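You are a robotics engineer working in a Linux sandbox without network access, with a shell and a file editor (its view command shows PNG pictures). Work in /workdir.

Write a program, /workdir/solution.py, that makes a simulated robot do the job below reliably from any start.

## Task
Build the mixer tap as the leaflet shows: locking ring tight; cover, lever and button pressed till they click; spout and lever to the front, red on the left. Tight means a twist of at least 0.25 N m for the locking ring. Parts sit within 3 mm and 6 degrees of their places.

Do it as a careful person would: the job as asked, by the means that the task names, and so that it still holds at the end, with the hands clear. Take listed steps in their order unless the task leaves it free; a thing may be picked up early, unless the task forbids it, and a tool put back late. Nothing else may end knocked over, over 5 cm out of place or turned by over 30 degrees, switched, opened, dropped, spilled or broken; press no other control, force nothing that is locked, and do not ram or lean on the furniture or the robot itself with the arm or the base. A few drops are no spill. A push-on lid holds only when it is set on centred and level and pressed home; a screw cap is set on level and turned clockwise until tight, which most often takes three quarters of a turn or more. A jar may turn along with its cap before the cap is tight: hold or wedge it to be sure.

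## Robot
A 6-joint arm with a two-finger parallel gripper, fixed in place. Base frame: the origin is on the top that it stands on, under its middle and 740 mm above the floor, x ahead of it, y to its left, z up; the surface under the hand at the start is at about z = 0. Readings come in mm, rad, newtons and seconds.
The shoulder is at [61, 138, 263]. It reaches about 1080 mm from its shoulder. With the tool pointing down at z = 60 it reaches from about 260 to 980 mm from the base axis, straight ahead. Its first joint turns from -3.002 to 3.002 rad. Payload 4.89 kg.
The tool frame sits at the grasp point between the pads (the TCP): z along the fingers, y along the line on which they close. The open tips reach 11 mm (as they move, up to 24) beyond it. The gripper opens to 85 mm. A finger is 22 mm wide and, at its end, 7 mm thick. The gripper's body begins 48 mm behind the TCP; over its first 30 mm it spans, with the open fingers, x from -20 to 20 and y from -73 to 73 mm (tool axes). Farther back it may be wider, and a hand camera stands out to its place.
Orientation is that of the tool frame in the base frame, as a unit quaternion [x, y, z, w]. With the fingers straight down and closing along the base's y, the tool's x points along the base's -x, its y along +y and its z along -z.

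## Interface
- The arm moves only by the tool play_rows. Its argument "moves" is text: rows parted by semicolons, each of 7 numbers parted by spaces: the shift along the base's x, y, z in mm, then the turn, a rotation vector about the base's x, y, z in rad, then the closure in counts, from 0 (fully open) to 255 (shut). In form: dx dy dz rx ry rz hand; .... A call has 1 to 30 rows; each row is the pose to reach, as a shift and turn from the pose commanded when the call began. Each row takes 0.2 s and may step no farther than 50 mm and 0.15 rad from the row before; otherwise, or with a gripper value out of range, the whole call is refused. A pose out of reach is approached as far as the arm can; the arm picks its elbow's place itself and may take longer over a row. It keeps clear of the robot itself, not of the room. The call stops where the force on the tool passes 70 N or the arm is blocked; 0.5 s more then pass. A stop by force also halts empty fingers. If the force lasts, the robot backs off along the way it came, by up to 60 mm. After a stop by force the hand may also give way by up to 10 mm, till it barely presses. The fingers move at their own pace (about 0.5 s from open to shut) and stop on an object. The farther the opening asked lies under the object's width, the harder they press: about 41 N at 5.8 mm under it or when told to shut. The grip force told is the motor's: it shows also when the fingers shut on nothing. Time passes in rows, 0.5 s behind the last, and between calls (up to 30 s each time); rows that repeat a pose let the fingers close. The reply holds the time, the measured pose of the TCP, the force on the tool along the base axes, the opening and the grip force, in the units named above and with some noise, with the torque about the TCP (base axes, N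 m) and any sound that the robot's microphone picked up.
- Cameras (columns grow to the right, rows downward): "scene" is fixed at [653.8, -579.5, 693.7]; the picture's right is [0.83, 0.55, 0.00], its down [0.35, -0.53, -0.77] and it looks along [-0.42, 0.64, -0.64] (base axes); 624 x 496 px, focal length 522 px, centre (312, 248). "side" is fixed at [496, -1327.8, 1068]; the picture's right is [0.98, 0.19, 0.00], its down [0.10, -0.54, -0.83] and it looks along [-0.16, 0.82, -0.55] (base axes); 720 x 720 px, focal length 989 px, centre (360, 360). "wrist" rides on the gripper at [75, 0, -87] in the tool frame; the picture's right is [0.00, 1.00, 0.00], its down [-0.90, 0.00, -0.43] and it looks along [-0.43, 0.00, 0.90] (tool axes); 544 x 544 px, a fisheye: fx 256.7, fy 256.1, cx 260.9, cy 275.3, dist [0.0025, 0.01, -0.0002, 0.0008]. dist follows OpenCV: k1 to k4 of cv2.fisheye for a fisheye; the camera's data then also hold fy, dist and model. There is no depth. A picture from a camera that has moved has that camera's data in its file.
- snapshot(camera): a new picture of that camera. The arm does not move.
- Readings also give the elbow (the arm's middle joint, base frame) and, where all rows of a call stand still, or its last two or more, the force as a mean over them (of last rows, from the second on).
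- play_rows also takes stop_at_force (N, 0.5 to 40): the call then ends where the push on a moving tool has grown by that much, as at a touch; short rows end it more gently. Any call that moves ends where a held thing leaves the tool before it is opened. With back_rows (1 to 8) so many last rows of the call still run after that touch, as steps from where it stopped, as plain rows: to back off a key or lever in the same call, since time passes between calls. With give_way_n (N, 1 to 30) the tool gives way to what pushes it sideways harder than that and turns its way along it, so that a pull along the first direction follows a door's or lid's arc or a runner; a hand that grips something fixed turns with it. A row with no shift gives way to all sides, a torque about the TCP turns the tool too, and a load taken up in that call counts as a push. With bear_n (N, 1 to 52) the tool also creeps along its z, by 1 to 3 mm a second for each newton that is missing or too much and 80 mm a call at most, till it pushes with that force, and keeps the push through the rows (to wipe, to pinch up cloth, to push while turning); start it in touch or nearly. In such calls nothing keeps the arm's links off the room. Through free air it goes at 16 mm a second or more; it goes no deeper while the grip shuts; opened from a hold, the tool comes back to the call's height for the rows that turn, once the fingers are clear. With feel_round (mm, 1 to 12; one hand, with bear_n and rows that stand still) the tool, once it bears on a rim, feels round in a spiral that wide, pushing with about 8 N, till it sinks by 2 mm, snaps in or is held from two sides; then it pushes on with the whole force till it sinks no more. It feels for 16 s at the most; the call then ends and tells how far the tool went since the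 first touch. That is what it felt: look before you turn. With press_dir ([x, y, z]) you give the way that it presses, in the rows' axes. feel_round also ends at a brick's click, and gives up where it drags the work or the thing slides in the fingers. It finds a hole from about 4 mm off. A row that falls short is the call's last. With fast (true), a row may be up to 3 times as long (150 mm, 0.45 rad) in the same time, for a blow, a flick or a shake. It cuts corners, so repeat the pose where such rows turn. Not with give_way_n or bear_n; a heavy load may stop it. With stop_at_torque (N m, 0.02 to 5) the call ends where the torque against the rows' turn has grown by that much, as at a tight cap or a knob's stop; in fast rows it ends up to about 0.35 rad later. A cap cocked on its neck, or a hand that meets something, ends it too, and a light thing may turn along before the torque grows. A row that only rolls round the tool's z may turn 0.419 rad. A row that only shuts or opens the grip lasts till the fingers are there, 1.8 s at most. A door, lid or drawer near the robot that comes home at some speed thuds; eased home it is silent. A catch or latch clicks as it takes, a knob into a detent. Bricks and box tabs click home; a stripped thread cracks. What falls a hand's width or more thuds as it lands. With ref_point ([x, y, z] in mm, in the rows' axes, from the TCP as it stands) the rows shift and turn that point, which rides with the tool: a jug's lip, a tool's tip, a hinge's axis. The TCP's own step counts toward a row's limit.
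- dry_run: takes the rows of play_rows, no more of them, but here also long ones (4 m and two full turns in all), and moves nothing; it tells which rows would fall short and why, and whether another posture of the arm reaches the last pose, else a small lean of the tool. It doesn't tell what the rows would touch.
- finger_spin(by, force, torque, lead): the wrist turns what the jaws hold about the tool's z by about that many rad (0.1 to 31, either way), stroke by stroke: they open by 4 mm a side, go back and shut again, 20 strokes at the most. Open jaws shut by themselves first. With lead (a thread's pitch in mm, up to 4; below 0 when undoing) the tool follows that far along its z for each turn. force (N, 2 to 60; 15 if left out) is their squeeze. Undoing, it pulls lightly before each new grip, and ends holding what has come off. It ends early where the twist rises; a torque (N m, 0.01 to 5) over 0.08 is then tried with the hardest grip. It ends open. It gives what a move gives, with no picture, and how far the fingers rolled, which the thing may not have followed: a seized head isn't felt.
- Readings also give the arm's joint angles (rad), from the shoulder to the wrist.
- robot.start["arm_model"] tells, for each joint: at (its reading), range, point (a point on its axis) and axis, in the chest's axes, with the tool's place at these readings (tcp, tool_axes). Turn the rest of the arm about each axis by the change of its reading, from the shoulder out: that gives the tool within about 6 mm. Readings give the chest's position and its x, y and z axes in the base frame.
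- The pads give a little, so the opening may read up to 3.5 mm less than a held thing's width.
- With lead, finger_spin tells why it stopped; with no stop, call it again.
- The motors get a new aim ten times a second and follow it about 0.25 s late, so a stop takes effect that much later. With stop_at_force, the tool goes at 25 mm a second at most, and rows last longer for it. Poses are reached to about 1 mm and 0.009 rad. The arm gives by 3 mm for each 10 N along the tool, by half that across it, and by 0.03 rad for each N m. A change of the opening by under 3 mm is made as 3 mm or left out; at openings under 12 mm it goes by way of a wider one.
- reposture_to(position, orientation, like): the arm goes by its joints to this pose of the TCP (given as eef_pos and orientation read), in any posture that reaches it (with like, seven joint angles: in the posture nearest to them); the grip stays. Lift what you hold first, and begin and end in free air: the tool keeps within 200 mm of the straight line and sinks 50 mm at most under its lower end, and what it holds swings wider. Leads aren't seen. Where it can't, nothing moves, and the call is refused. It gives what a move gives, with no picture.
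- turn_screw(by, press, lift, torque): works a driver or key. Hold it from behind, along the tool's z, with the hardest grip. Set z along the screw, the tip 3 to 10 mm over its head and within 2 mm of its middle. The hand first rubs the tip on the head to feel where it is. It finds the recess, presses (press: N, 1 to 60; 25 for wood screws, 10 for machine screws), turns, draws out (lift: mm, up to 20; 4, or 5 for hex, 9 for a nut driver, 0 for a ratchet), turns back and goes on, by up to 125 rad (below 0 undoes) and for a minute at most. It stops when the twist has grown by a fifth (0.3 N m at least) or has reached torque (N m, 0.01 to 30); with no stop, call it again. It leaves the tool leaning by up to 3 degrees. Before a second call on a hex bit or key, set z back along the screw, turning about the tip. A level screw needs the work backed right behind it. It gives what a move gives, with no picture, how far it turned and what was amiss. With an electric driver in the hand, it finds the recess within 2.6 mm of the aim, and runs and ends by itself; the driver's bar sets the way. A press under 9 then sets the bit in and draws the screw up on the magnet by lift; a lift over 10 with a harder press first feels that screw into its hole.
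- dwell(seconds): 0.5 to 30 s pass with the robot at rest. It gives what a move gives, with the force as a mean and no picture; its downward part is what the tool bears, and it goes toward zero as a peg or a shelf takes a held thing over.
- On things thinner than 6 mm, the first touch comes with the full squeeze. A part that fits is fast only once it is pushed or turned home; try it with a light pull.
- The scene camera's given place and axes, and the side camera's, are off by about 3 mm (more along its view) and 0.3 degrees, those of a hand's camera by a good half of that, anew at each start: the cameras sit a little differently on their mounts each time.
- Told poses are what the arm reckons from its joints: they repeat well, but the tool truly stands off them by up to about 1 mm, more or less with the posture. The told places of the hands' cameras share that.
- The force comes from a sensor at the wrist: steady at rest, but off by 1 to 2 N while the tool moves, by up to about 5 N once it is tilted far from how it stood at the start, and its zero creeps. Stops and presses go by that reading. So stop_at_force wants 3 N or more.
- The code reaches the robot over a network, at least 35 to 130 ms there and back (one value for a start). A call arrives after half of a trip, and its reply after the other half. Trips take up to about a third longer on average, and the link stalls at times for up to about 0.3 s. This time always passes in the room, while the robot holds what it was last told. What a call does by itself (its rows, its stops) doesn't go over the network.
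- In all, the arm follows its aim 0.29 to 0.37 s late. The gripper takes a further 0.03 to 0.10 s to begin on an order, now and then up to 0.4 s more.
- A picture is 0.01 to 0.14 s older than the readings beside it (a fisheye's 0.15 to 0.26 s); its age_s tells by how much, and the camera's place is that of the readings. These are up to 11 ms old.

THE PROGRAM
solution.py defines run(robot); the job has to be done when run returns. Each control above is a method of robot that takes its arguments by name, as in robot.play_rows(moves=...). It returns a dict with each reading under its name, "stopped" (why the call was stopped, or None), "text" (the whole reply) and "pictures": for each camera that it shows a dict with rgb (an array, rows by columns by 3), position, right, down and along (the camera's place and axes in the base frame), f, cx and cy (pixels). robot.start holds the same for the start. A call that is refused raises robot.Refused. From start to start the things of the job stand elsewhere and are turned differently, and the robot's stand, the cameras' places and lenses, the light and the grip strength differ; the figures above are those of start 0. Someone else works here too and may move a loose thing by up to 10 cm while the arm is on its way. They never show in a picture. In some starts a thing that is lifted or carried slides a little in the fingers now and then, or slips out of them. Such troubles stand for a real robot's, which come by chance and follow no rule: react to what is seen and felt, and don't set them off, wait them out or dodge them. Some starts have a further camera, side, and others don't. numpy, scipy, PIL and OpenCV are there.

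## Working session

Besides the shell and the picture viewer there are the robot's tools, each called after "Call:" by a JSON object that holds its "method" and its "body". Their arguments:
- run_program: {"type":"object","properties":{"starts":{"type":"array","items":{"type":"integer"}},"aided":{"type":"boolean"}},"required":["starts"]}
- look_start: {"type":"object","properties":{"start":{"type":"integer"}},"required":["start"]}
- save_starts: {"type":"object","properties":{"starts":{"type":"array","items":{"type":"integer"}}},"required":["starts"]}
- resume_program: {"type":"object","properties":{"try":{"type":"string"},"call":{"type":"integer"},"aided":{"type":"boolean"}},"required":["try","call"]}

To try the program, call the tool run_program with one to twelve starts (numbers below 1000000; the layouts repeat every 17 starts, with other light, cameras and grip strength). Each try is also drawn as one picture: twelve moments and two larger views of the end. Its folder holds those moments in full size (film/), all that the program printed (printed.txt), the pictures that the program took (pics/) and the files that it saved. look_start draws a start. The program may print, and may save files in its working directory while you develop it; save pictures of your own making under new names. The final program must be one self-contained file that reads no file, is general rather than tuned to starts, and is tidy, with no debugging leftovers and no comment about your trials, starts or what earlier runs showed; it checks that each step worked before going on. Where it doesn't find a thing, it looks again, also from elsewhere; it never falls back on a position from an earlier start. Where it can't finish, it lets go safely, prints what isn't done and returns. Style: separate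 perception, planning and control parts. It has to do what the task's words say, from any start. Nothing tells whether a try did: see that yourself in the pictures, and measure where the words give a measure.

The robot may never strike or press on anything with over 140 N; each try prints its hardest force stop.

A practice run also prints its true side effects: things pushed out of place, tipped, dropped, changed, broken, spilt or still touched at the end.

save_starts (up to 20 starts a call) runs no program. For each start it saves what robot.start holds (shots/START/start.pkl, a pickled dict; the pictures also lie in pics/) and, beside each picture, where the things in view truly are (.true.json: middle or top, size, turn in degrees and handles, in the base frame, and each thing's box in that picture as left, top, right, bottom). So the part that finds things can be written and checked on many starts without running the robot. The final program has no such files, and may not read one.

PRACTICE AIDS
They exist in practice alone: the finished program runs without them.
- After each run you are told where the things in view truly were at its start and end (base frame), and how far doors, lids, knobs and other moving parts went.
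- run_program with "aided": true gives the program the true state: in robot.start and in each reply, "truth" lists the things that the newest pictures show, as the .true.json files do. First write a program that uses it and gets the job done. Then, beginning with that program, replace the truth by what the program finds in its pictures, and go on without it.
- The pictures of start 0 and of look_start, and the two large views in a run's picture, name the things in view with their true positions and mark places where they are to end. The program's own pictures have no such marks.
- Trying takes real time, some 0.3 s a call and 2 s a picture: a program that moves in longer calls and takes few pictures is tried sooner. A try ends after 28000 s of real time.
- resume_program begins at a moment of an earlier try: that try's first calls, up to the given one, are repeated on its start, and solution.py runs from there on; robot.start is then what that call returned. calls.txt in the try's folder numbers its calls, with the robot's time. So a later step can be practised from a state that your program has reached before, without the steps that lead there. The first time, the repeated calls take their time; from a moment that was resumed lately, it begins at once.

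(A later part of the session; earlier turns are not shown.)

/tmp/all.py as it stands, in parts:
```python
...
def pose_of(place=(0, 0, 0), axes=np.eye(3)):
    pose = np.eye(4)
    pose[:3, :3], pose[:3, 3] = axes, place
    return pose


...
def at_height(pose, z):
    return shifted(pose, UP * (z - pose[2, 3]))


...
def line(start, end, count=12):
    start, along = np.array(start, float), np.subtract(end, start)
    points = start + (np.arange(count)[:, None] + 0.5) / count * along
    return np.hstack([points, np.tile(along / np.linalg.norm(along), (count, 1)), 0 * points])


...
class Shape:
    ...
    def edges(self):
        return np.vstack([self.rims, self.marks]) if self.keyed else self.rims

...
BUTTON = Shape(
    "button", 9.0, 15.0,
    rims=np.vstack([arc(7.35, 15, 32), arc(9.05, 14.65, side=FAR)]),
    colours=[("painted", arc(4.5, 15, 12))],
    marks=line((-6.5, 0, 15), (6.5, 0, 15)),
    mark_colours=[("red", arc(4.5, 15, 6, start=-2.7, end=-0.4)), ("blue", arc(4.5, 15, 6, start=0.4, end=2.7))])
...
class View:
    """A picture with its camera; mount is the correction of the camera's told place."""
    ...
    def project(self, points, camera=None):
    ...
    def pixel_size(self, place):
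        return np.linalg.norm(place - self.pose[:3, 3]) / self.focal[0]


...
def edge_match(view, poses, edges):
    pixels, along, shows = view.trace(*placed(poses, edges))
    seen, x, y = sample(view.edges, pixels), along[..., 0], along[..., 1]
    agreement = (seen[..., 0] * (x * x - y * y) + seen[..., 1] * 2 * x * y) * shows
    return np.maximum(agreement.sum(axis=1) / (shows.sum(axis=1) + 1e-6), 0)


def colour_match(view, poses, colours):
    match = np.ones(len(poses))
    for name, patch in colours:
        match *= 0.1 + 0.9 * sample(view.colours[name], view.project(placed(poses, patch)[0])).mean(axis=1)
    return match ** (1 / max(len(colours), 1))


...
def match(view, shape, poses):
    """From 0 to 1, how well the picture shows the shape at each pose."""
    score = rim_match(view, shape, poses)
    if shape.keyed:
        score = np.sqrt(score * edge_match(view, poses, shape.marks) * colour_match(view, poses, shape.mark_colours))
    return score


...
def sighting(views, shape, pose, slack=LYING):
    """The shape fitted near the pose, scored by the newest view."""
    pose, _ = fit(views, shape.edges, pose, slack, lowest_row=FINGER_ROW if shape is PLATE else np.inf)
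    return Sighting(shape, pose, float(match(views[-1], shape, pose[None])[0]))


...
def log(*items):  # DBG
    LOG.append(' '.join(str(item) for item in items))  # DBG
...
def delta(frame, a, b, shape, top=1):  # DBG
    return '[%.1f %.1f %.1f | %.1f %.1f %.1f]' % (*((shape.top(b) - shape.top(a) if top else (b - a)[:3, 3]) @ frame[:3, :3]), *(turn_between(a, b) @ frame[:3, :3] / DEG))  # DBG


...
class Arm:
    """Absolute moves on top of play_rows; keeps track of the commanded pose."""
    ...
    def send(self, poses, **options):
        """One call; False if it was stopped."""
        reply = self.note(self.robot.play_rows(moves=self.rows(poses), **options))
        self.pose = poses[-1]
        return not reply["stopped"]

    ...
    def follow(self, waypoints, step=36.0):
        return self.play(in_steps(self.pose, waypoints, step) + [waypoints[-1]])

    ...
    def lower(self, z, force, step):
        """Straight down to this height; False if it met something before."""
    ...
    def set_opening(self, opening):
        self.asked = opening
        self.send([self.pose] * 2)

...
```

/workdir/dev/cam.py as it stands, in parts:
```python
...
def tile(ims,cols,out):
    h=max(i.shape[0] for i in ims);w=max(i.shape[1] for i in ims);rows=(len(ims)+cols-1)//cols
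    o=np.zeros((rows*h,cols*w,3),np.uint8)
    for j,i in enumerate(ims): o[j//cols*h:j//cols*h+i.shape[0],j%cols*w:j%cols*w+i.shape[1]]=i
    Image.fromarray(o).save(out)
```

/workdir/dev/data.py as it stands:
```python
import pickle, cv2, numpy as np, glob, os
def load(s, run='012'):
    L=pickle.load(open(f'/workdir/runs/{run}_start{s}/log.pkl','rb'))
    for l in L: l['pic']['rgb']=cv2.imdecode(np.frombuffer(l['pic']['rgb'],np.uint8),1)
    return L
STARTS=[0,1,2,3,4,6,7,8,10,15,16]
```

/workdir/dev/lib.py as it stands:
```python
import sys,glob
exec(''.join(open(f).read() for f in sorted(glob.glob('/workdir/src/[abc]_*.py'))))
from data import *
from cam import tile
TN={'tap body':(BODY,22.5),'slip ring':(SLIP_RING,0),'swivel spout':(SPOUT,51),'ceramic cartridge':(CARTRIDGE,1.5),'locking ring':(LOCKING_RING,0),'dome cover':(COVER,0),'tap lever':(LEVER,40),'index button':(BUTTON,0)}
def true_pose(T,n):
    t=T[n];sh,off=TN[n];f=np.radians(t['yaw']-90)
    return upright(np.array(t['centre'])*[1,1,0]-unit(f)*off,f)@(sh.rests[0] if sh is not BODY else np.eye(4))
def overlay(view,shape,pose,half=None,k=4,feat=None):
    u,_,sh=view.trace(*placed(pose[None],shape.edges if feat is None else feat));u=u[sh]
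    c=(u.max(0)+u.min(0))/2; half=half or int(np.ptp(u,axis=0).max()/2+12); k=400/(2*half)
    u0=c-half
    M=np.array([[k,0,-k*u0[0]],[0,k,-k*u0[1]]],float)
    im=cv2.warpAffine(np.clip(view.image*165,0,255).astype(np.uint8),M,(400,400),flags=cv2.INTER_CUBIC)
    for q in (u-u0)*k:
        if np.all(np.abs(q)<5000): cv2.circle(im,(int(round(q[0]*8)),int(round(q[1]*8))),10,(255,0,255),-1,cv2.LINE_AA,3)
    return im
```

View /workdir/runs/017_start21/film.png

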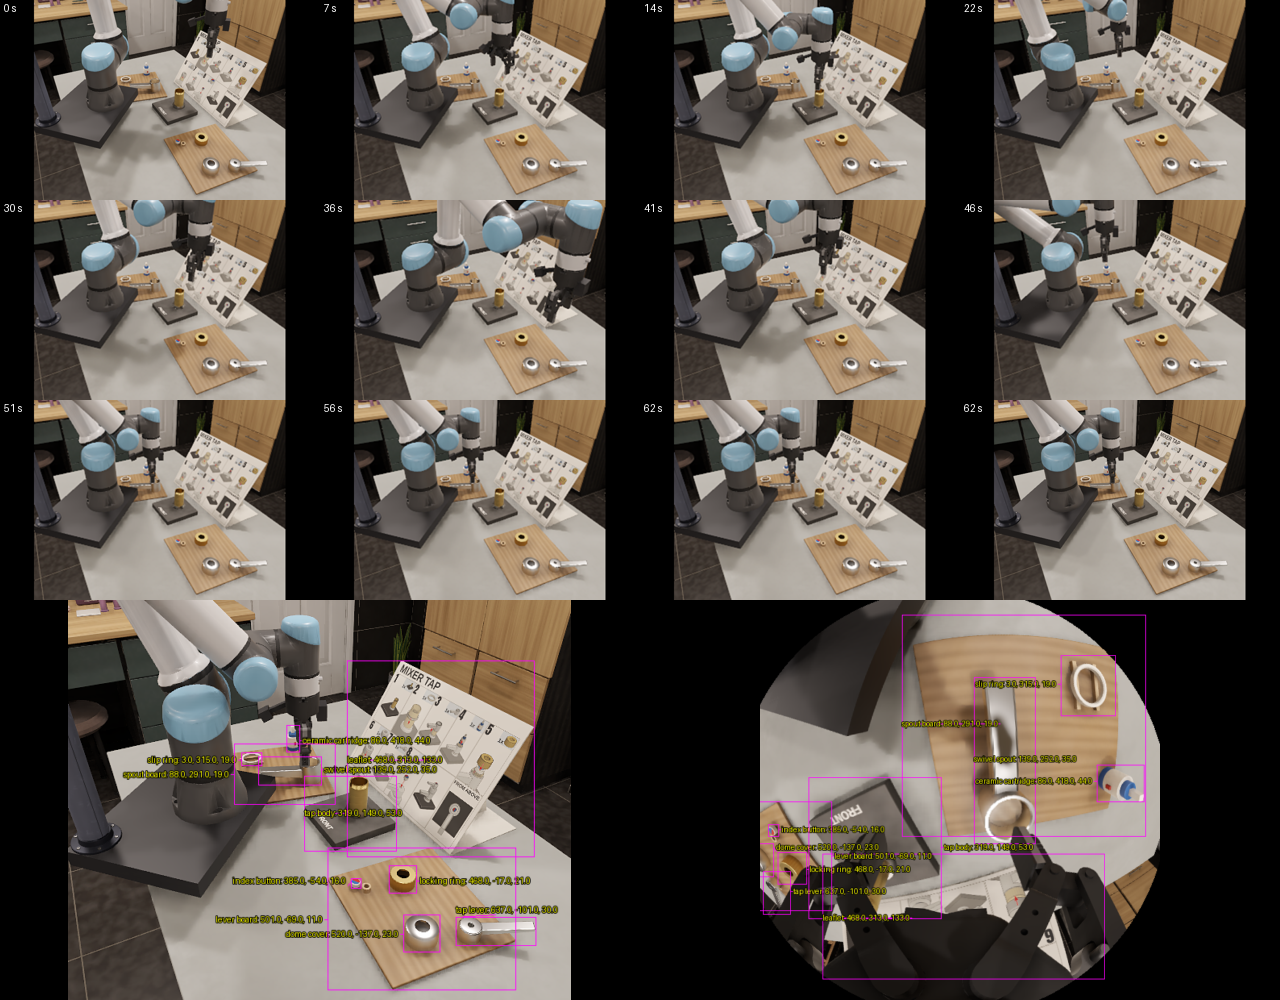

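```bash
cd /workdir && cat > dev/v1.py <<'EOF'
from lib import *
run,s=sys.argv[1],int(sys.argv[2]); name=sys.argv[3]; idx=[int(a) for a in sys.argv[4:]]
L=load(s,run)
SH={sh.name:(n,sh) for n,(sh,_) in TN.items()}
R=[l for l in L if l['shape']==name and l['tag'] in('spot','above')]
print(len(R))
ims=[]
for i in idx:
    l=R[i]; v=View(l['pic'],l['mount']); n,sh=SH[name]
    tp=true_pose(l['truth'],n)
    f=sighting([v],sh,tp)
    print(i,l['tag'],l['truth'][n]['centre'],l['truth'][n]['tilt'],'found %.2f'%match(v,sh,l['pose'][None])[0],'true-fit %.2f'%f.score,'rim %.2f'%edge_match(v,f.pose[None],sh.rims)[0], 'marks %.2f'%(edge_match(v,f.pose[None],sh.marks)[0] if sh.keyed else 0), 'col %.2f'%colour_match(v,f.pose[None],sh.colours)[0],'mcol %.2f'%colour_match(v,f.pose[None],sh.mark_colours)[0],delta(np.eye(4),tp,f.pose,sh))
    ims+=[overlay(v,sh,l['pose']),overlay(v,sh,f.pose),overlay(v,sh,f.pose,feat=sh.edges[[0,10,20,len(sh.edges)-1]],half=None if sh.bar_tip else 40)]
cv2.imwrite('/workdir/pics/v1.png',tile(ims,3)[...,::-1])
EOF
cd dev && cat cam.py | head -30; python3 v1.py 017 28 spout 0 1
```

```text
import numpy as np, json, cv2, glob
from PIL import Image
def loadpic(f):
    d=json.load(open(f.replace('.png','.json')))
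    d={k:(np.array(v) if isinstance(v,list) else v) for k,v in d.items()}
    d['rgb']=np.array(Image.open(f).convert('RGB'))
    return d
class Cam:
    def __init__(s,d):
        s.d=d; s.rgb=d['rgb']; s.p=np.array(d['position'],float)
        R=np.array([d['right'],d['down'],d['along']],float).T
        u,_,v=np.linalg.svd(R); s.R=u@v
        s.f=np.array([d['f'],d.get('fy',d['f'])]); s.c=np.array([d['cx'],d['cy']]); s.k=d.get('dist') if d.get('model')=='fisheye' else None
    def proj(s,P):
        q=(np.asarray(P,float)-s.p)@s.R
        if s.k is None: return q[...,:2]/q[...,2:]*s.f+s.c
        r=np.hypot(q[...,0],q[...,1])+1e-9; t=np.arctan2(r,q[...,2]); k=s.k;t2=t*t
        td=t*(1+t2*(k[0]+t2*(k[1]+t2*(k[2]+t2*k[3]))))
        return q[...,:2]*(td/r)[...,None]*s.f+s.c
    def ray(s,uv):
        m=(np.asarray(uv,float)-s.c)/s.f
        if s.k is None: q=np.concatenate([m,np.ones(m.shape[:-1]+(1,))],-1)
        else:
            td=np.linalg.norm(m,axis=-1)+1e-12;t=td.copy();k=s.k
            for _ in range(6):
                t2=t*t;t=td/(1+t2*(k[0]+t2*(k[1]+t2*(k[2]+t2*k[3]))))
            q=np.concatenate([m*(np.sin(t)/td)[...,None],np.cos(t)[...,None]],-1)
        q=q@s.R.T
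        return q/np.linalg.norm(q,axis=-1,keepdims=True)
    def hit(s,uv,z):
16
0 spot [330.0, 200.0, 35.0] 3 found 0.61 true-fit 0.61 rim 0.68 marks 0.59 col 1.00 mcol 0.94 [1.9 -0.7 0.5 | 0.6 -1.1 0.2]
1 above [330.0, 200.0, 35.0] 3 found 0.19 true-fit 0.78 rim 0.77 marks 0.79 col 1.00 mcol 0.99 [2.2 -0.7 -0.8 | -0.0 0.1 0.0]Traceback (most recent call last):
  File "/workdir/dev/v1.py", line 14, in <module>
    cv2.imwrite('/workdir/pics/v1.png',tile(ims,3)[...,::-1])
                                       ~~~~^^^^^^^
TypeError: tile() missing 1 required positional argument: 'out'
```

```bash
cd /workdir/dev && grep -n "def tile" -A12 cam.py; sed -i "s#^cv2.imwrite.*#tile(ims,3,'/workdir/pics/v1.png')#" v1.py; python3 v1.py 017 28 spout 0 1
```

```text
47:def tile(ims,cols,out):
48-    h=max(i.shape[0] for i in ims);w=max(i.shape[1] for i in ims);rows=(len(ims)+cols-1)//cols
49-    o=np.zeros((rows*h,cols*w,3),np.uint8)
50-    for j,i in enumerate(ims): o[j//cols*h:j//cols*h+i.shape[0],j%cols*w:j%cols*w+i.shape[1]]=i
51-    Image.fromarray(o).save(out)
16
0 spot [330.0, 200.0, 35.0] 3 found 0.61 true-fit 0.61 rim 0.68 marks 0.59 col 1.00 mcol 0.94 [1.9 -0.7 0.5 | 0.6 -1.1 0.2]
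1 above [330.0, 200.0, 35.0] 3 found 0.19 true-fit 0.78 rim 0.77 marks 0.79 col 1.00 mcol 0.99 [2.2 -0.7 -0.8 | -0.0 0.1 0.0]
```

View /workdir/pics/v1.png

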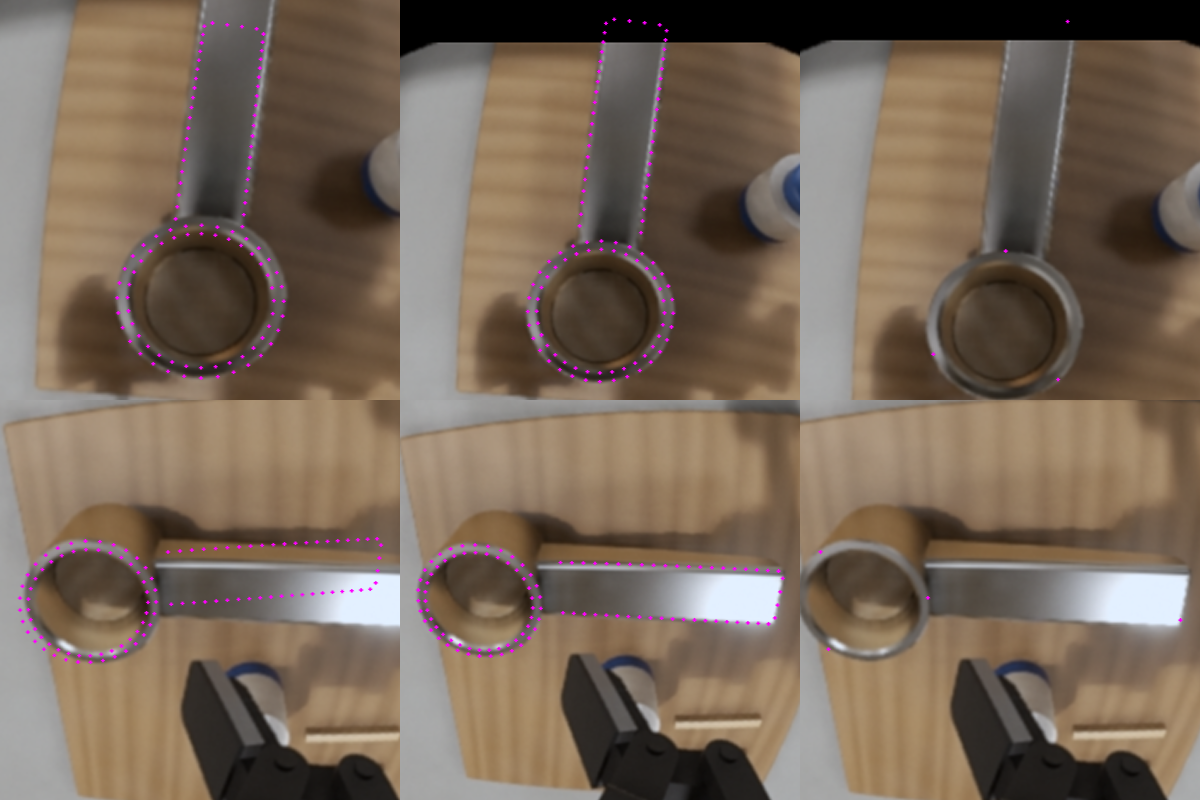

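```bash
cd /workdir && for s in 29 33; do echo == $s; awk '/STEP button/{p=1} p' runs/017_start$s/log.txt | grep -v 'picture$' | cut -c1-200 | head -48; done
```

```text
== 29
STEP button
      t376 [ 418.1 -495.3   92.3] F[0.5 0.8 0.1] w85.1 
   TRUTH tap lever [313.0, -120.0, 186.0] -> [314.0, -120.0, 153.0] yaw -89.0 -90.0 tilt 0
   spot button 0.92 [ 388.9 -426.6   23.6] tilt 0.1 [0.6 -0.5 1.2 | -0.0 -0.1 -0.2]
   grip yaw 0 lean 0 room 16.2
      t379 [ 389.3 -426.4   89.9] F[ 0.  -0.2 -0.2] w85.1 
   both 0.84 [ 388.7 -426.5   22.8] tilt 0.4 [-0.2 0.1 -0.8 | 0.3 0.1 0.2]
   settled 0.84 [0.0 0.0 0.2 | -0.3 -0.2 -0.1]
      t382 [ 389.2 -426.2   59.4] F[0.1 0.2 0.4] w31.4 
      t384 [ 389.2 -426.3   39.4] F[0.4 0.1 0.5] w31.4 
      t385 [ 389.2 -426.4   40.5] F[0.1 0.4 0.3] w31.4 
      t386 [ 389.2 -426.4   40.5] F[0.3 0.3 0.3] w18.5 
      t387 [ 389.1 -426.2   42.6] F[ 0.2 -0.1  0.1] w18.5 
      t389 [ 389.2 -426.    77.5] F[-0.5  0.1 -0.1] w8.2 stopped in row 5: the held thing left the tool; the commanded pose is now the measured one
Trying again: the button was not lifted.
      t390 [ 389.1 -426.    77.4] F[-0.2  0.2 -0.5] w20.5 
      t391 [ 389.4 -426.2   78.4] F[-0.2  0.3 -0.3] w20.5 
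STEP button
      t394 [ 419.2 -494.8  249.8] F[-0.2  0.  -0.1] w84.8 
survey 0 {'button': ([389.0, -426.0, 0.0], 0.77)}
      t397 [ 419.  -495.2   85.5] F[0.3 0.3 0.1] w84.8 
   spot button 0.93 [ 389.6 -426.6   21.6] tilt 0.2 [0.6 -0.3 6.2 | -0.0 -0.1 -0.3]
   grip yaw 0 lean 0 room 15.2
      t400 [ 389.3 -427.    88.1] F[ 0.1 -0.4 -0.4] w84.8 
   both 0.88 [ 389.4 -426.5   22.6] tilt 0.3 [-0.1 0.1 1.1 | -0.3 0.0 -0.0]
   settled 0.88 [0.0 0.1 0.4 | 0.3 0.1 0.0]
      t401 [ 389.9 -426.2   58.8] F[0.  0.3 0.1] w30.7 
      t403 [ 389.2 -427.    38.9] F[-0.1  0.2 -0.1] w30.7 
      t404 [ 389.2 -426.5   40.1] F[-0.5  0.  -0.2] w30.7 
      t406 [ 389.1 -426.6   40.1] F[ 0.3 -0.2 -0.3] w7.9 
Trying again: the fingers did not close on the button.
      t407 [ 389.2 -426.6   40.1] F[ 0.4 -0.4 -0.3] w20.8 
      t409 [ 389.1 -426.7   77.8] F[ 0.2  0.  -0.4] w20.8 
STEP button
      t411 [ 419.8 -495.1   92.8] F[-0.1  0.5  0.1] w85.1 
   TRUTH index button [388.0, -427.0, 16.0] -> [351.0, -381.0, 17.0] yaw 154.0 -177.0 tilt 73
   spot button 0.56 [ 356.1 -386.    15.2] tilt 0.1 [-33.3 40.5 -7.8 | -0.1 -0.1 -12.3]
      t414 [ 383.7 -455.6   85.2] F[-0.3 -0.1 -0.1] w85.1 
   spot button 0.15 [ 354.8 -384.7   15.9] tilt 0.1 [-1.3 1.2 0.7 | 0.1 0.1 -3.8]
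Trying again: the button is not where it was.
      t417 [ 383.7 -455.5   85.1] F[-0.1 -0.1 -0.1] w85.1 
STEP button
      t419 [ 383.8 -455.1  249.8] F[-0.5  0.6  0. ] w85.1 
survey 0 {}
      t424 [375.9  76.  249.8] F[ 0.2 -0.6 -0.3] w85.1 
      t425 [375.4 181.6 250. ] F[ 0.4 -0.1  0. ] w85.1 
survey 1 {}
      t430 [ 337.1 -343.4  250.3] F[-0.1 -0.1  0.2] w85.1 
== 33
STEP button
      t377 [ 367.7 -166.1   92.1] F[ 0.9  0.4 -0.2] w85.2 
   TRUTH tap lever [314.0, 79.0, 187.0] -> [313.0, 80.0, 153.0] yaw -89.0 -90.0 tilt 0
   spot button 0.91 [ 320.7 -107.7   23.3] tilt 0.7 [0.9 0.4 1.1 | 0.1 -0.0 -0.4]
   grip yaw 0 lean 0 room 68.0
      t380 [ 320.8 -106.7   89.9] F[ 0.7  0.4 -0.2] w85.2 
   both 0.82 [ 320.7 -107.8   21.6] tilt 0.3 [-0.1 -0.1 -1.7 | 0.4 0.1 0.2]
   settled 0.79 [-0.1 0.1 1.4 | 0.3 -0.2 -0.3]
      t382 [ 321.1 -107.3   59.4] F[ 0.6  0.4 -0.4] w30.8 
      t384 [ 320.9 -106.9   39.5] F[ 0.7  0.7 -0.2] w30.8 
      t385 [ 320.3 -107.6   40.6] F[ 0.7  0.8 -0.3] w30.8 
      t386 [ 320.3 -107.6   40.6] F[ 0.6  0.5 -0.5] w7.9 
Trying again: the fingers did not close on the button.
      t388 [ 320.3 -107.6   40.6] F[ 0.8  0.7 -0.3] w19.9 
      t389 [ 320.7 -108.3   78.1] F[ 0.5  0.4 -0.5] w19.9 
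STEP button
      t391 [ 369.1 -164.8   92.5] F[0.7 0.6 0.1] w85.2 
   TRUTH index button [319.0, -108.0, 16.0] -> [277.0, -182.0, 16.0] yaw -101.0 -89.0 tilt 53
   spot button 0.00 [ 321.5 -116.4   23. ] tilt 0.0 [0.9 -8.7 0.0 | -0.0 0.0 74.9]
Trying again: the button is not where it was.
      t394 [ 369.1 -164.8   92.5] F[0.8 0.5 0. ] w85.2 
STEP button
      t396 [ 369.2 -164.9  250. ] F[ 0.9  0.2 -0.8] w85.2 
survey 0 {}
      t401 [364.3 349.6 249.5] F[ 0.7  0.4 -0.7] w85.2 
      t402 [363.6 418.4 250.5] F[0.9 0.2 0.1] w85.2 
survey 1 {}
      t407 [ 342.  -102.5  250.2] F[ 1.2  0.6 -0.4] w85.2 
      t409 [ 333.3 -277.4  249.4] F[ 0.7  0.8 -0.4] w85.2 
survey 2 {}
      t413 [367.2  64.9 249.8] F[ 0.9  0.3 -0.3] w85.2 
survey 3 {}
      t415 [367.4  64.8 249.8] F[ 0.7  0.1 -0.3] w85.2 
```

```bash
cd /workdir && grep -nE ' (37[6-9]|38[0-9])\.' runs/017_start33/calls.txt | cut -c1-170 | head -24; head -3 runs/017_start33/calls.txt | cut -c1-200; cat exp/mk.sh; ls exp; cat runs/017_start33/printed.txt | tail -20 | cut -c1-400
```

```text
213:213 377.2 s play_rows
214:214 377.3 s snapshot
215:215 377.6 s dry_run
216:216 377.7 s dry_run
217:217 379.9 s play_rows
218:218 380.1 s snapshot
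219:219 381.7 s play_rows
220:220 383.8 s play_rows
221:221 385.0 s play_rows
222:222 386.3 s play_rows
223:223 387.6 s play_rows
224:224 389.1 s play_rows
225:225 389.2 s dry_run
1 1.1 s play_rows
2 1.2 s snapshot
3 2.1 s dry_run
#!/bin/sh
# usage: exp/mk.sh file.py  -> solution.py = library + experiment
cd /workdir; cat src/[a-z]_*.py $1 > solution.py
e1.py
mk.sh
Trying again: the fingers did not close on the button.
Trying again: the button is not where it was.
Stopped: lost. Not done: button.
```

```bash
cd /workdir && cat > exp/e2.py <<'EOF'

def run(robot):
    arm = Arm(robot)
    def show(tag):
        r = robot.snapshot(camera='wrist')
        print(tag, np.round(arm.reading['eef_pos'],1), arm.width, [(t['centre'], t['yaw'], t['tilt']) for t in r['truth'] if 'button' in t['name']])
    show('start')
    arm.asked = 30.9
    arm.follow([at_height(arm.pose, 59.4)], 15.0)
    show('59')
    arm.lower(39.2, 4, 3.0)
    show('39')
    arm.send([at_height(arm.pose, 40.6)] * 2)
    show('40')
    arm.set_opening(7.9)
    show('closed')
EOF
sh exp/mk.sh exp/e2.py
```

```text
(no output)
```

Call:
{"method": "resume_program", "body": {"try": "017_start33", "call": 218, "aided": true}}

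```text
start 33: the program ran to its end; ended at 387 s after 9 calls; force stops 0; side effects: none; picture: runs/018_start33/film.png
truly, at the start (base frame, mm): slip ring middle [226.0, 396.0, 19.0], turned -83.0 degrees; swivel spout middle [323.0, 282.0, 35.0], turned -83.0 degrees; ceramic cartridge middle [372.0, 405.0, 44.0], turned 92.0 degrees; locking ring middle [234.0, -193.0, 21.0], turned 112.0 degrees; dome cover middle [234.0, -311.0, 23.0], turned 151.0 degrees; tap lever middle [372.0, -240.0, 30.0], turned 111.0 degrees; index button middle [319.0, -108.0, 16.0], turned -101.0 degrees; spout board middle [293.0, 339.0, 19.0], turned -83.0 degrees; tap body middle [331.0, 80.0, 53.0], turned -90.0 degrees; leaflet middle [551.0, 63.0, 133.0], turned -91.0 degrees
truly, at the end (base frame, mm): slip ring middle [353.0, 80.0, 39.0], turned -128.0 degrees; swivel spout middle [302.0, 81.0, 70.0], turned -91.0 degrees; ceramic cartridge middle [352.0, 80.0, 111.0], turned -90.0 degrees; locking ring middle [353.0, 80.0, 108.0], turned 173.0 degrees; dome cover middle [353.0, 80.0, 111.0], turned -135.0 degrees; tap lever middle [313.0, 80.0, 153.0], turned -90.0 degrees; index button middle [277.0, -182.0, 16.0], turned -89.0 degrees; lever board middle [314.0, -210.0, 11.0], turned -90.0 degrees; tap body middle [330.0, 80.0, 53.0], turned -90.0 degrees; leaflet middle [551.0, 63.0, 133.0], turned -91.0 degrees; spout board middle [293.0, 339.0, 19.0], turned -83.0 degrees
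start [ 321.1 -106.8   89.9] 85.2 [([319.0, -108.0, 16.0], -101.0, 0)]
59 [ 320.6 -106.5   59.3] 30.8 [([277.0, -182.0, 16.0], -89.0, 53)]
39 [ 321.1 -106.9   39. ] 30.8 [([277.0, -182.0, 16.0], -89.0, 53)]
40 [ 321.  -106.8   40.1] 30.8 [([277.0, -182.0, 16.0], -89.0, 53)]
closed [ 321.  -106.8   40.1] 7.9 [([277.0, -182.0, 16.0], -89.0, 53)]
```

```bash
cd /workdir && ls runs/018_start33/pics runs/017_start29/pics | tail -32 | tr '\n' ' '; cat > dev/v2.py <<'EOF'
from lib import *
ims=[]
for run,s in (('017',29),('017',33),('016',20)):
    L=load(s,run)
    R=[l for l in L if l['shape']=='button' and l['truth']['index button']['tilt']>20]
    for l in R[:2]:
        v=View(l['pic'],l['mount']); t=l['truth']['index button']; print(s,l['tag'],t['centre'],t['tilt'],t['yaw'],t.get('size'))
        ims.append(overlay(v,BUTTON,pose_of(t['centre']),half=45,feat=line((0,0,0),(0,0,.01),2)))
tile(ims,3,'/workdir/pics/v1.png')
EOF
cd dev; python3 v2.py
```

```text
235_wrist.json 235_wrist.png 238_wrist.json 238_wrist.png 242_wrist.json 242_wrist.png 251_wrist.json 251_wrist.png 254_wrist.json 254_wrist.png 259_wrist.json 259_wrist.png 263_wrist.json 263_wrist.png 267_wrist.json 267_wrist.png 270_wrist.json 270_wrist.png  runs/018_start33/pics: 252_wrist.json 252_wrist.png 253_wrist.json 253_wrist.png 255_wrist.json 255_wrist.png 257_wrist.json 257_wrist.png 259_wrist.json 259_wrist.png 261_wrist.json 261_wrist.png 29 spot [351.0, -381.0, 17.0] 73 -177.0 [18.0, 18.0, 15.0]
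29 spot [351.0, -381.0, 17.0] 73 -177.0 [18.0, 18.0, 15.0]
33 spot [277.0, -182.0, 16.0] 53 -89.0 [18.0, 18.0, 15.0]
33 survey [277.0, -182.0, 16.0] 53 -89.0 [18.0, 18.0, 15.0]
20 above [363.0, -15.0, 16.0] 180 -39.0 [18.0, 18.0, 15.0]
20 spot [363.0, -15.0, 16.0] 180 -39.0 [18.0, 18.0, 15.0]
```

View /workdir/pics/v1.png

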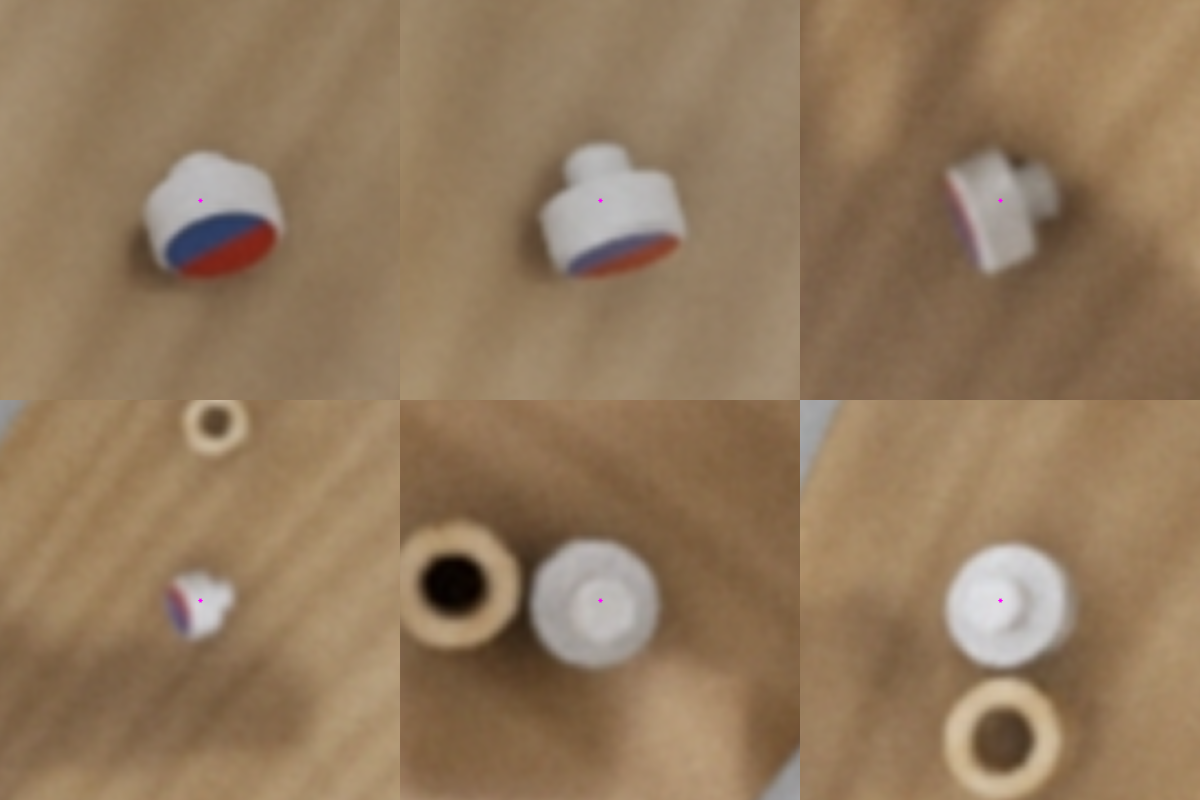

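```bash
cd /workdir && python3 dev/sum.py 017 22 24 27 30 31 34 35 37 | cut -c1-230 | awk '/^==/{print; next} /!!|SLID|LEFT|MOVED|PLATE|F[0-9-]|lean/{print}' | uniq -c; grep -h TRUTH runs/01[467]_start*/log.txt | awk '$NF>8' | cut -c1-140
```

```text
      1 == 22 
      1   cove: k0.62(0.1 0.3 0.2 p0.1 y-0.0) L0.1 T0.3 <snap> LEFT@z149. P1 
      1   leve: k0.75(-0.1 -0.2 0.1 p0.0 y0.1) L3.0 F0.3 T1.0 <snap> P1 
      1   butt: MOVED(9.5,-4.2) again 0.00 !!button has moved. 
      3   butt: again 0.00 !!button has moved. 
      1   butt: k0.65(-0.6 0.4 -0.5 p-0.0 y-0.6) L4.7 <snap> F-0.3 spout 0.70 swing -0.6 spout 0.80 swing -0.3
      1 == 24 
      1   cove: k0.71(0.6 -0.8 0.6 p0.0 y0.0) L-0.5 T0.6 <snap> LEFT@z149. P1 
      1   leve: MOVED(-30.5,62.9) k0.78(0.2 -1.0 -0.0 p0.1 y-0.2) L1.1 T1.3 <snap> P1 
      1   butt: k0.76(-0.2 -0.4 -0.2 p-0.0 y-0.7) L4.1 <snap> F-0.7 spout 0.68 swing -0.5 spout 0.72 swing -0.2
      1 == 27 
      1   leve: !!fingers met something beside the lever. 
      1   leve: k0.69(0.8 1.2 0.8 p-0.2 y-0.0) L7.6 F-0.0 T1.1 <snap> P1 
      1   butt: k0.74(0.5 -0.2 0.3 p-0.0 y-0.2) L3.3 <snap> F-1.5 spout 0.65 swing -0.4 spout 0.72 swing -0.5
      1 == 30 
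      1   spou: !!fingers met something beside the spout. 
      1   cove: k0.73(1.0 -0.5 0.9 p0.0 y-0.0) L-0.5 T0.4 <snap> LEFT@z149.9 P1 
      1   leve: k0.72(0.5 -1.3 0.4 p-0.2 y1.1) L13.4 F0.1 T1.1 <snap> P1 
      1 == 31 
      1   cove: k0.75(0.1 1.1 0.1 p0.1 y-0.0) L-0.1 T0.1 <snap> LEFT@z148.9 P1 
      1   butt: k0.73(0.4 0.5 0.3 p0.0 y-1.0) L3.8 <snap> F-1.6 spout 0.64 swing -0.3 spout 0.75 swing 0.3
      1 == 34 
      3   cove: !!fingers met something beside the cover. 
      1   cove: k0.68(0.0 0.7 0.1 p0.1 y-0.0) L0.2 T0.7 <snap> LEFT@z149.3 P1 
      1   leve: MOVED(6.7,7.2) !!lever is not where it was. 
      1   leve: MOVED(101.5,122.9) !!arm was stopped on its way. 
      5   leve: !!arm was stopped on its way. 
      1   leve: !!arm was stopped on its way.
      1 == 35 
      1   cart: SLID0.63>0.56(-0.9 -0.2 7.2 p-0.8 y0.0) L-0.7 T-0.0 
      1   cove: k0.64(0.4 -0.6 0.4 p0.1 y0.0) L0.4 T0.6 <snap> LEFT@z149.2 P1 
      1 == 37 
      1   cove: k0.63(-0.1 0.1 -0.0 p0.1 y-0.0) L6.6 F0.0 T0.7 <snap> LEFT@z149.1 P1 
      1   butt: again 0.37 !!button has moved. 
      1   butt: again 0.39 !!button has moved. 
   TRUTH index button [395.0, 34.0, 16.0] -> [363.0, -15.0, 16.0] yaw -11.0 -39.0 tilt 180
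   TRUTH tap lever [364.0, -296.0, 30.0] -> [326.0, -223.0, 20.0] yaw 88.0 104.0 tilt 24
   TRUTH index button [388.0, -427.0, 16.0] -> [351.0, -381.0, 17.0] yaw 154.0 -177.0 tilt 73
   TRUTH index button [319.0, -108.0, 16.0] -> [277.0, -182.0, 16.0] yaw -101.0 -89.0 tilt 53
   TRUTH tap lever [584.0, -108.0, 30.0] -> [588.0, -41.0, 24.0] yaw 29.0 -46.0 tilt 90
   TRUTH tap lever [588.0, -41.0, 24.0] -> [589.0, -36.0, 24.0] yaw -46.0 -44.0 tilt 90
```

```bash
cd /workdir && awk '/STEP lever/{p=1} p' runs/017_start34/log.txt | grep -v 'picture$' | cut -c1-220 | head -14; grep ^body runs/017_start34/log.txt; echo; awk '/STEP button/{p=1} p' runs/017_start35/log.txt | grep -v 'picture$' | cut -c1-200 | head -40
```

```text
STEP lever
      t359 [ 632.1 -104.5  107.8] F[0.4 0.8 0.3] w85.2 
   TRUTH dome cover [334.0, 165.0, 179.0] -> [334.0, 165.0, 111.0] yaw -23.0 -23.0 tilt 0
   TRUTH tap lever [584.0, -108.0, 30.0] -> [588.0, -41.0, 24.0] yaw 29.0 -46.0 tilt 90
   spot lever 0.04 [569.6 -67.   37.6] tilt 1.1 [6.7 7.2 -0.3 | -0.0 0.0 30.8]
Trying again: the lever is not where it was.
      t364 [ 631.6 -103.4  107.5] F[0.9 0.5 0.5] w85.2 
STEP lever
      t365 [ 631.8 -103.7  249.8] F[ 0.5  0.3 -0.3] w85.2 
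   TRUTH tap lever [588.0, -41.0, 24.0] -> [589.0, -36.0, 24.0] yaw -46.0 -44.0 tilt 90
survey 0 {'button': ([525.0, -187.0, 7.0], 0.76), 'lever': ([722.0, -265.0, 21.0], 0.41)}
      t372 [292.2 250.2 182.3] F[1.  0.3 0.3] w85.2 
      t375 [128.9 401.3 250.1] F[1.  0.3 0. ] w85.2 
survey 1 {'button': ([525.0, -187.0, 7.0], 0.76), 'lever': ([295.0, 259.0, 14.0], 0.45)}
body [333.5 164.8   0. ] -135.0 [ 0.3 -0.8  3.6] [0.8, 0.67, 0.68, 0.78]

STEP button
      t379 [ 248.1 -582.    92.2] F[-0.5  1.1  0.3] w85.3 
   TRUTH tap lever [313.0, -120.0, 187.0] -> [313.0, -119.0, 153.0] yaw -91.0 -90.0 tilt 0
   spot button 0.93 [ 241.2 -508.    23.4] tilt 0.8 [0.5 -1.0 1.4 | 0.1 -0.0 -0.6]
   grip yaw 0 lean 0 room 158.1
      t382 [ 240.9 -508.5   89.4] F[-0.4  0.2  0.6] w85.3 
   both 0.88 [ 241.2 -507.9   22.5] tilt 1.1 [0.0 0.2 -1.0 | 0.2 -0.1 -0.2]
   settled 0.87 [-0.1 0.0 0.5 | -0.9 0.6 0.0]
      t384 [ 240.9 -507.3   59.7] F[-1.   0.7  0.6] w30.7 
      t386 [ 241.2 -507.6   39.5] F[-0.8  0.5  0.3] w30.7 
      t388 [ 241.5 -507.5   40.6] F[-1.   0.7  0.2] w30.7 
      t389 [ 241.5 -507.5   40.5] F[-0.9  0.7  0.3] w17.9 
      t390 [ 241.4 -507.7   42.6] F[-1.6  0.6  0. ] w17.9 
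      t392 [ 241.5 -507.5   86.9] F[-1.3  0.5 -1. ] w17.9 
      t396 [ 336.5 -173.7  207.9] F[-1.   1.1 -0.4] w17.9 
      t398 [ 353.  -119.3  209.3] F[-0.9  0.3 -0.1] w17.9 
   TRUTH index button [241.0, -507.0, 16.0] -> [353.0, -120.0, 185.0] yaw -102.0 -67.0 tilt 0
   plate 0.63 [-0.0 0.2 0.0 | -0.0 0.0 -0.2]
   hand button kept 0.64 [0.2 -0.3 0.2 | 0.0 0.0 -4.2] slid 0.63 [0.9 -0.5 1.1 | 0.0 3.9 -0.1]
      t399 [ 352.6 -119.4  213.3] F[-1.   0.2 -0.3] w17.9 
      t400 [ 352.9 -119.6  198.1] F[-1.   0.6  0.6] w17.9 
   aim off [-0.15 -0.21] goal z 184.8
      t403 [ 353.2 -119.6  184. ] F[-0.5  1.5 -0.3] w17.9 heard: snap / stopped in row 8: FORCE; 's line, as far along as the tool got
   lowered gap -0.8
      t404 [ 353.2 -119.6  184. ] F[-1.   0.5  0.6] w30.7 
      t405 [ 352.9 -119.1  211.9] F[-1.1  0.8 -0.9] w30.7 
      t409 [ 352.6 -120.4  227.3] F[-0.8  0.6 -0.3] w85.3 
   TRUTH index button [353.0, -120.0, 185.0] -> [353.0, -120.0, 160.0] yaw -67.0 -71.0 tilt 0
   plate 0.50 [-0.4 0.9 0.0 | 0.0 -0.0 0.3]
   seated button 0.87 [0.2 -0.1 1.6 | 0.0 0.1 16.5]
   spout 0.77 swing -1.5
      t415 [ 352.5 -120.5  227.1] F[-0.5  0.4  0.6] w85.3 
      t418 [ 352.7 -120.8  227.2] F[-0.9 -0.1  0.1] w85.3 
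   plate 0.49 [0.3 -1.4 0.0 | 0.0 0.0 -0.1]
   seated button 0.87 [0.2 0.1 0.7 | -0.1 -0.0 16.3]
   spout 0.74 swing -1.0
```

```bash
cd /workdir && cat > dev/ev.py <<'EOF'
import glob,re,sys,numpy as np
for d in sorted(glob.glob('/workdir/runs/%s_start*'%sys.argv[1])):
    try: T=open(d+'/log.txt').read().splitlines()
    except Exception:
        T=open(d+'/printed.txt').read().splitlines()
    ev=[]
    for t in T:
        m=re.search(r'TRUTH (.*?) (\[.*?\]) -> (\[.*?\]) yaw (\S+) (\S+) tilt (\S+)',t)
        if not m: continue
        a,b=np.array(eval(m[2])),np.array(eval(m[3]))
        if b[2]<60 and not (a[2]>100 and np.linalg.norm((a-b)[:2])<5): ev.append('%s d%.0f z%.0f>%.0f yaw%+.0f t%s'%(m[1].split()[-1] if 'ring' not in m[1] else m[1][:4],np.linalg.norm((a-b)[:2]),a[2],b[2],(float(m[5])-float(m[4])+180)%360-180,m[6]))
    print(d.split('/')[-1],'; '.join(ev))
EOF
python3 dev/ev.py '01[2467]'; python3 - <<'EOF'
import pickle,glob
s=pickle.load(open('/workdir/shots/0/start.pkl','rb'))
print(s['arm_model'])
EOF
```

```text
012_start0 
012_start1 
012_start10 
012_start15 
012_start16 
012_start2 
012_start3 
012_start4 
012_start6 
012_start7 
012_start8 
012_start9 
014_start17 cartridge d9 z44>44 yaw+2 t0; board d10 z19>19 yaw+3 t0; spout d222 z125>24 yaw-15 t23; cartridge d51 z44>44 yaw-8 t0; board d60 z19>19 yaw-8 t0; spout d175 z108>21 yaw+48 t90
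014_start18 slip d1 z19>22 yaw-1 t7
014_start19 cartridge d7 z44>44 yaw+1 t0; board d9 z19>19 yaw+1 t0; button d3 z16>16 yaw+1 t0; cover d20 z23>23 yaw-18 t0
014_start20 cartridge d4 z44>44 yaw+0 t0; board d4 z19>19 yaw+0 t0; lock d4 z21>21 yaw+0 t0
014_start23 
014_start25 
014_start26 
014_start32 slip d8 z39>39 yaw+0 t1; body d8 z53>53 yaw+0 t0; slip d8 z39>39 yaw+1 t1; body d9 z53>53 yaw+1 t0; slip d21 z39>39 yaw-3 t1; lock d224 z171>21 yaw-33 t0; body d20 z53>53 yaw-3 t0
016_start17 cartridge d311 z156>44 yaw-107 t0; button d133 z16>16 yaw+83 t0
016_start19 cover d3 z23>23 yaw+0 t0; button d3 z16>16 yaw+0 t0; board d3 z11>11 yaw+1 t0
016_start20 slip d349 z130>19 yaw+37 t0; cartridge d264 z156>44 yaw+150 t0; button d59 z16>16 yaw-28 t180
016_start25 
017_start21 
017_start22 
017_start24 lever d82 z30>20 yaw+16 t24
017_start27 
017_start28 
017_start29 button d59 z16>17 yaw+29 t73
017_start30 
017_start31 
017_start33 button d85 z16>16 yaw+12 t53
017_start34 lever d67 z30>24 yaw-75 t90; lever d5 z24>24 yaw+2 t90
017_start35 
017_start37 
{'at': [-0.00733, -0.07226, 0.0, 2.0101, 1.93749, 1.56975, -0.00663], 'range': [[-2.96706, 2.96706], [-1.65806, 1.95477], [0.0, 0.0], [0.03491, 2.86234], [-1.15192, 4.76475], [-2.96706, 2.96706], [-3.05433, 3.05433]], 'point': [[60.0, 0.0, 0.0], [61.0, 138.0, 0.0], [61.0, 138.0, 0.0], [29.4, 7.2, 423.9], [395.2, 4.5, 283.2], [396.2, 131.5, 283.2], [496.1, 130.9, 183.2]], 'axis': [[0.0, 0.0, 1.0], [0.0074, 1.0, 0.0], [0.0, 0.0, 0.0], [0.0074, 1.0, 0.0], [-0.0074, -1.0, 0.0], [-1.0, 0.0074, 0.0005], [-0.0005, 0.0011, -1.0]], 'slides': [False, False, False, False, False, False, False], 'tcp': [496.1, 131.1, 41.1], 'tool_axes': [[-1.0, 0.0008, 0.0005], [0.0008, 1.0, 0.0011], [-0.0005, 0.0011, -1.0]]}
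```

```bash
cd /workdir && for s in 22 37; do awk '/STEP button/{p=1} p' runs/017_start$s/log.txt | grep -v '^      ' | cut -c1-150 | head -12; done; cd dev; python3 v1.py 017 22 button 0 1; cp ../pics/v1.png ../pics/v2.png;  python3 v1.py 017 37 button 0 1; python3 -c "
from PIL import Image
a,b=Image.open('/workdir/pics/v2.png'),Image.open('/workdir/pics/v1.png')
o=Image.new('RGB',(1600,400))
for k,(im,y) in enumerate(((a,0),(a,400),(b,0),(b,400))): o.paste(im.crop((800,y,1200,y+400)),(400*k,0))
o.save('/workdir/pics/v1.png')"
```

```text
STEP button
   TRUTH tap lever [311.0, -19.0, 186.0] -> [312.0, -20.0, 153.0] yaw -90.0 -90.0 tilt 0
   spot button 0.78 [ 392.6 -269.1   36.9] tilt 0.8 [9.5 -4.2 1.6 | 0.0 -0.2 -1.1]
   grip yaw 45 lean 0 room 13.2
   both 0.00 [ 392.6 -269.1   37.5] tilt 1.0 [-0.0 0.0 0.7 | -0.0 -0.2 -0.3]
   again 0.00
Trying again: the button has moved.
STEP button
   spot button 0.78 [ 392.6 -270.    37.3] tilt 0.7 [0.0 -0.9 0.5 | -0.1 0.0 0.1]
   grip yaw 45 lean 0 room 13.1
   both 0.00 [ 392.6 -270.    38.1] tilt 0.8 [-0.0 -0.0 0.7 | -0.1 -0.0 -0.4]
   again 0.00
STEP button
   TRUTH tap lever [270.0, 173.0, 186.0] -> [270.0, 172.0, 153.0] yaw -46.0 -46.0 tilt 0
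   spot button 0.92 [394.9  35.   23.3] tilt 0.4 [0.4 -0.2 1.2 | 0.0 0.1 0.2]
   grip yaw 0 lean 0 room 72.0
   both 0.20 [394.9  35.   22. ] tilt 0.2 [0.0 -0.0 -1.3 | 0.2 0.3 -0.6]
   again 0.37
Trying again: the button has moved.
STEP button
   spot button 0.93 [394.9  34.9  23.7] tilt 0.3 [0.0 -0.1 0.4 | 0.0 0.1 -0.1]
   grip yaw 0 lean 0 room 72.0
   both 0.16 [394.9  34.9  22.3] tilt 0.4 [0.0 -0.0 -1.4 | 0.0 0.3 0.4]
   again 0.39
10
0 spot [394.0, -270.0, 16.0] 0 found 0.78 true-fit 0.90 rim 0.89 marks 0.91 col 1.00 mcol 1.00 [0.6 0.6 0.4 | -0.2 0.0 -0.1]
1 above [394.0, -270.0, 16.0] 0 found 0.00 true-fit 0.86 rim 0.81 marks 0.91 col 1.00 mcol 1.00 [-0.1 0.9 0.1 | -0.2 0.2 -0.7]
6
0 spot [395.0, 34.0, 16.0] 0 found 0.92 true-fit 0.92 rim 0.91 marks 0.94 col 1.00 mcol 1.00 [-0.1 1.0 0.5 | 0.0 0.1 0.5]
1 above [395.0, 34.0, 16.0] 0 found 0.20 true-fit 0.17 rim 0.73 marks 0.22 col 0.42 mcol 0.44 [0.1 -0.3 0.8 | 0.3 0.6 2.1]
```

View /workdir/pics/v1.png

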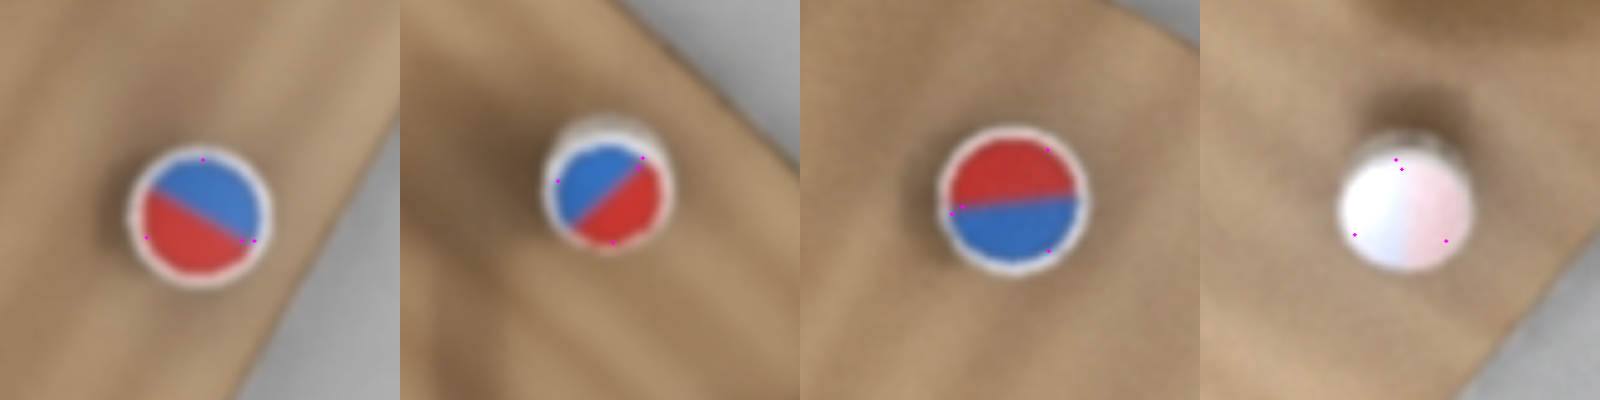

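```bash
cd /workdir && cat > dev/v2.py <<'EOF'
from lib import *
ims=[]
for run,s,n in (('017',34,'tap lever'),('014',17,'swivel spout')):
    L=load(s,run)
    R=[l for l in L if n in l['truth'] and l['truth'][n]['tilt']>80]
    k=0
    for l in R:
        v=View(l['pic'],l['mount']); t=l['truth'][n]
        u=v.project(np.array([t['centre']]))[0]
        if not(60<u[0]<480 and 20<u[1]<400): continue
        print(s,l['tag'],t)
        ims.append(overlay(v,BUTTON,pose_of(t['centre']),half=int(85/v.pixel_size(np.array(t['centre']))),feat=line((0,0,0),(0,0,.01),2))); k+=1
        if k==3: break
tile(ims,3,'/workdir/pics/v1.png')
EOF
cd dev; python3 v2.py | cut -c1-300; python3 - <<'EOF'
import json,glob
for f in glob.glob('/workdir/shots/0/pics/*scene*.true.json'):
    T=json.load(open(f))
    for t in (T if isinstance(T,list) else T['things']): print(t['name'],t['size'])
EOF
```

```text
34 spot {'name': 'tap lever', 'centre': [588.0, -41.0, 24.0], 'size': [40.0, 120.0, 43.0], 'yaw': -46.0, 'tilt': 90, 'foot_top_z': [-3.0, 50.0]}
34 survey {'name': 'tap lever', 'centre': [589.0, -36.0, 24.0], 'size': [40.0, 120.0, 43.0], 'yaw': -44.0, 'tilt': 90, 'foot_top_z': [-3.0, 50.0]}
34 survey {'name': 'tap lever', 'centre': [589.0, -36.0, 24.0], 'size': [40.0, 120.0, 43.0], 'yaw': -44.0, 'tilt': 90, 'foot_top_z': [-3.0, 50.0]}
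17 spot {'name': 'swivel spout', 'centre': [166.0, 236.0, 21.0], 'size': [52.0, 154.0, 56.0], 'yaw': 26.0, 'tilt': 90, 'foot_top_z': [-13.0, 55.0]}
slip ring [52.0, 52.0, 8.0]
swivel spout [52.0, 154.0, 56.0]
ceramic cartridge [35.0, 38.0, 72.0]
locking ring [49.0, 49.0, 25.0]
dome cover [57.0, 57.0, 30.0]
tap lever [40.0, 120.0, 43.0]
index button [18.0, 18.0, 15.0]
leaflet [420.0, 193.0, 265.0]
tap body [150.0, 155.0, 105.0]
lever board [260.0, 240.0, 22.0]
```

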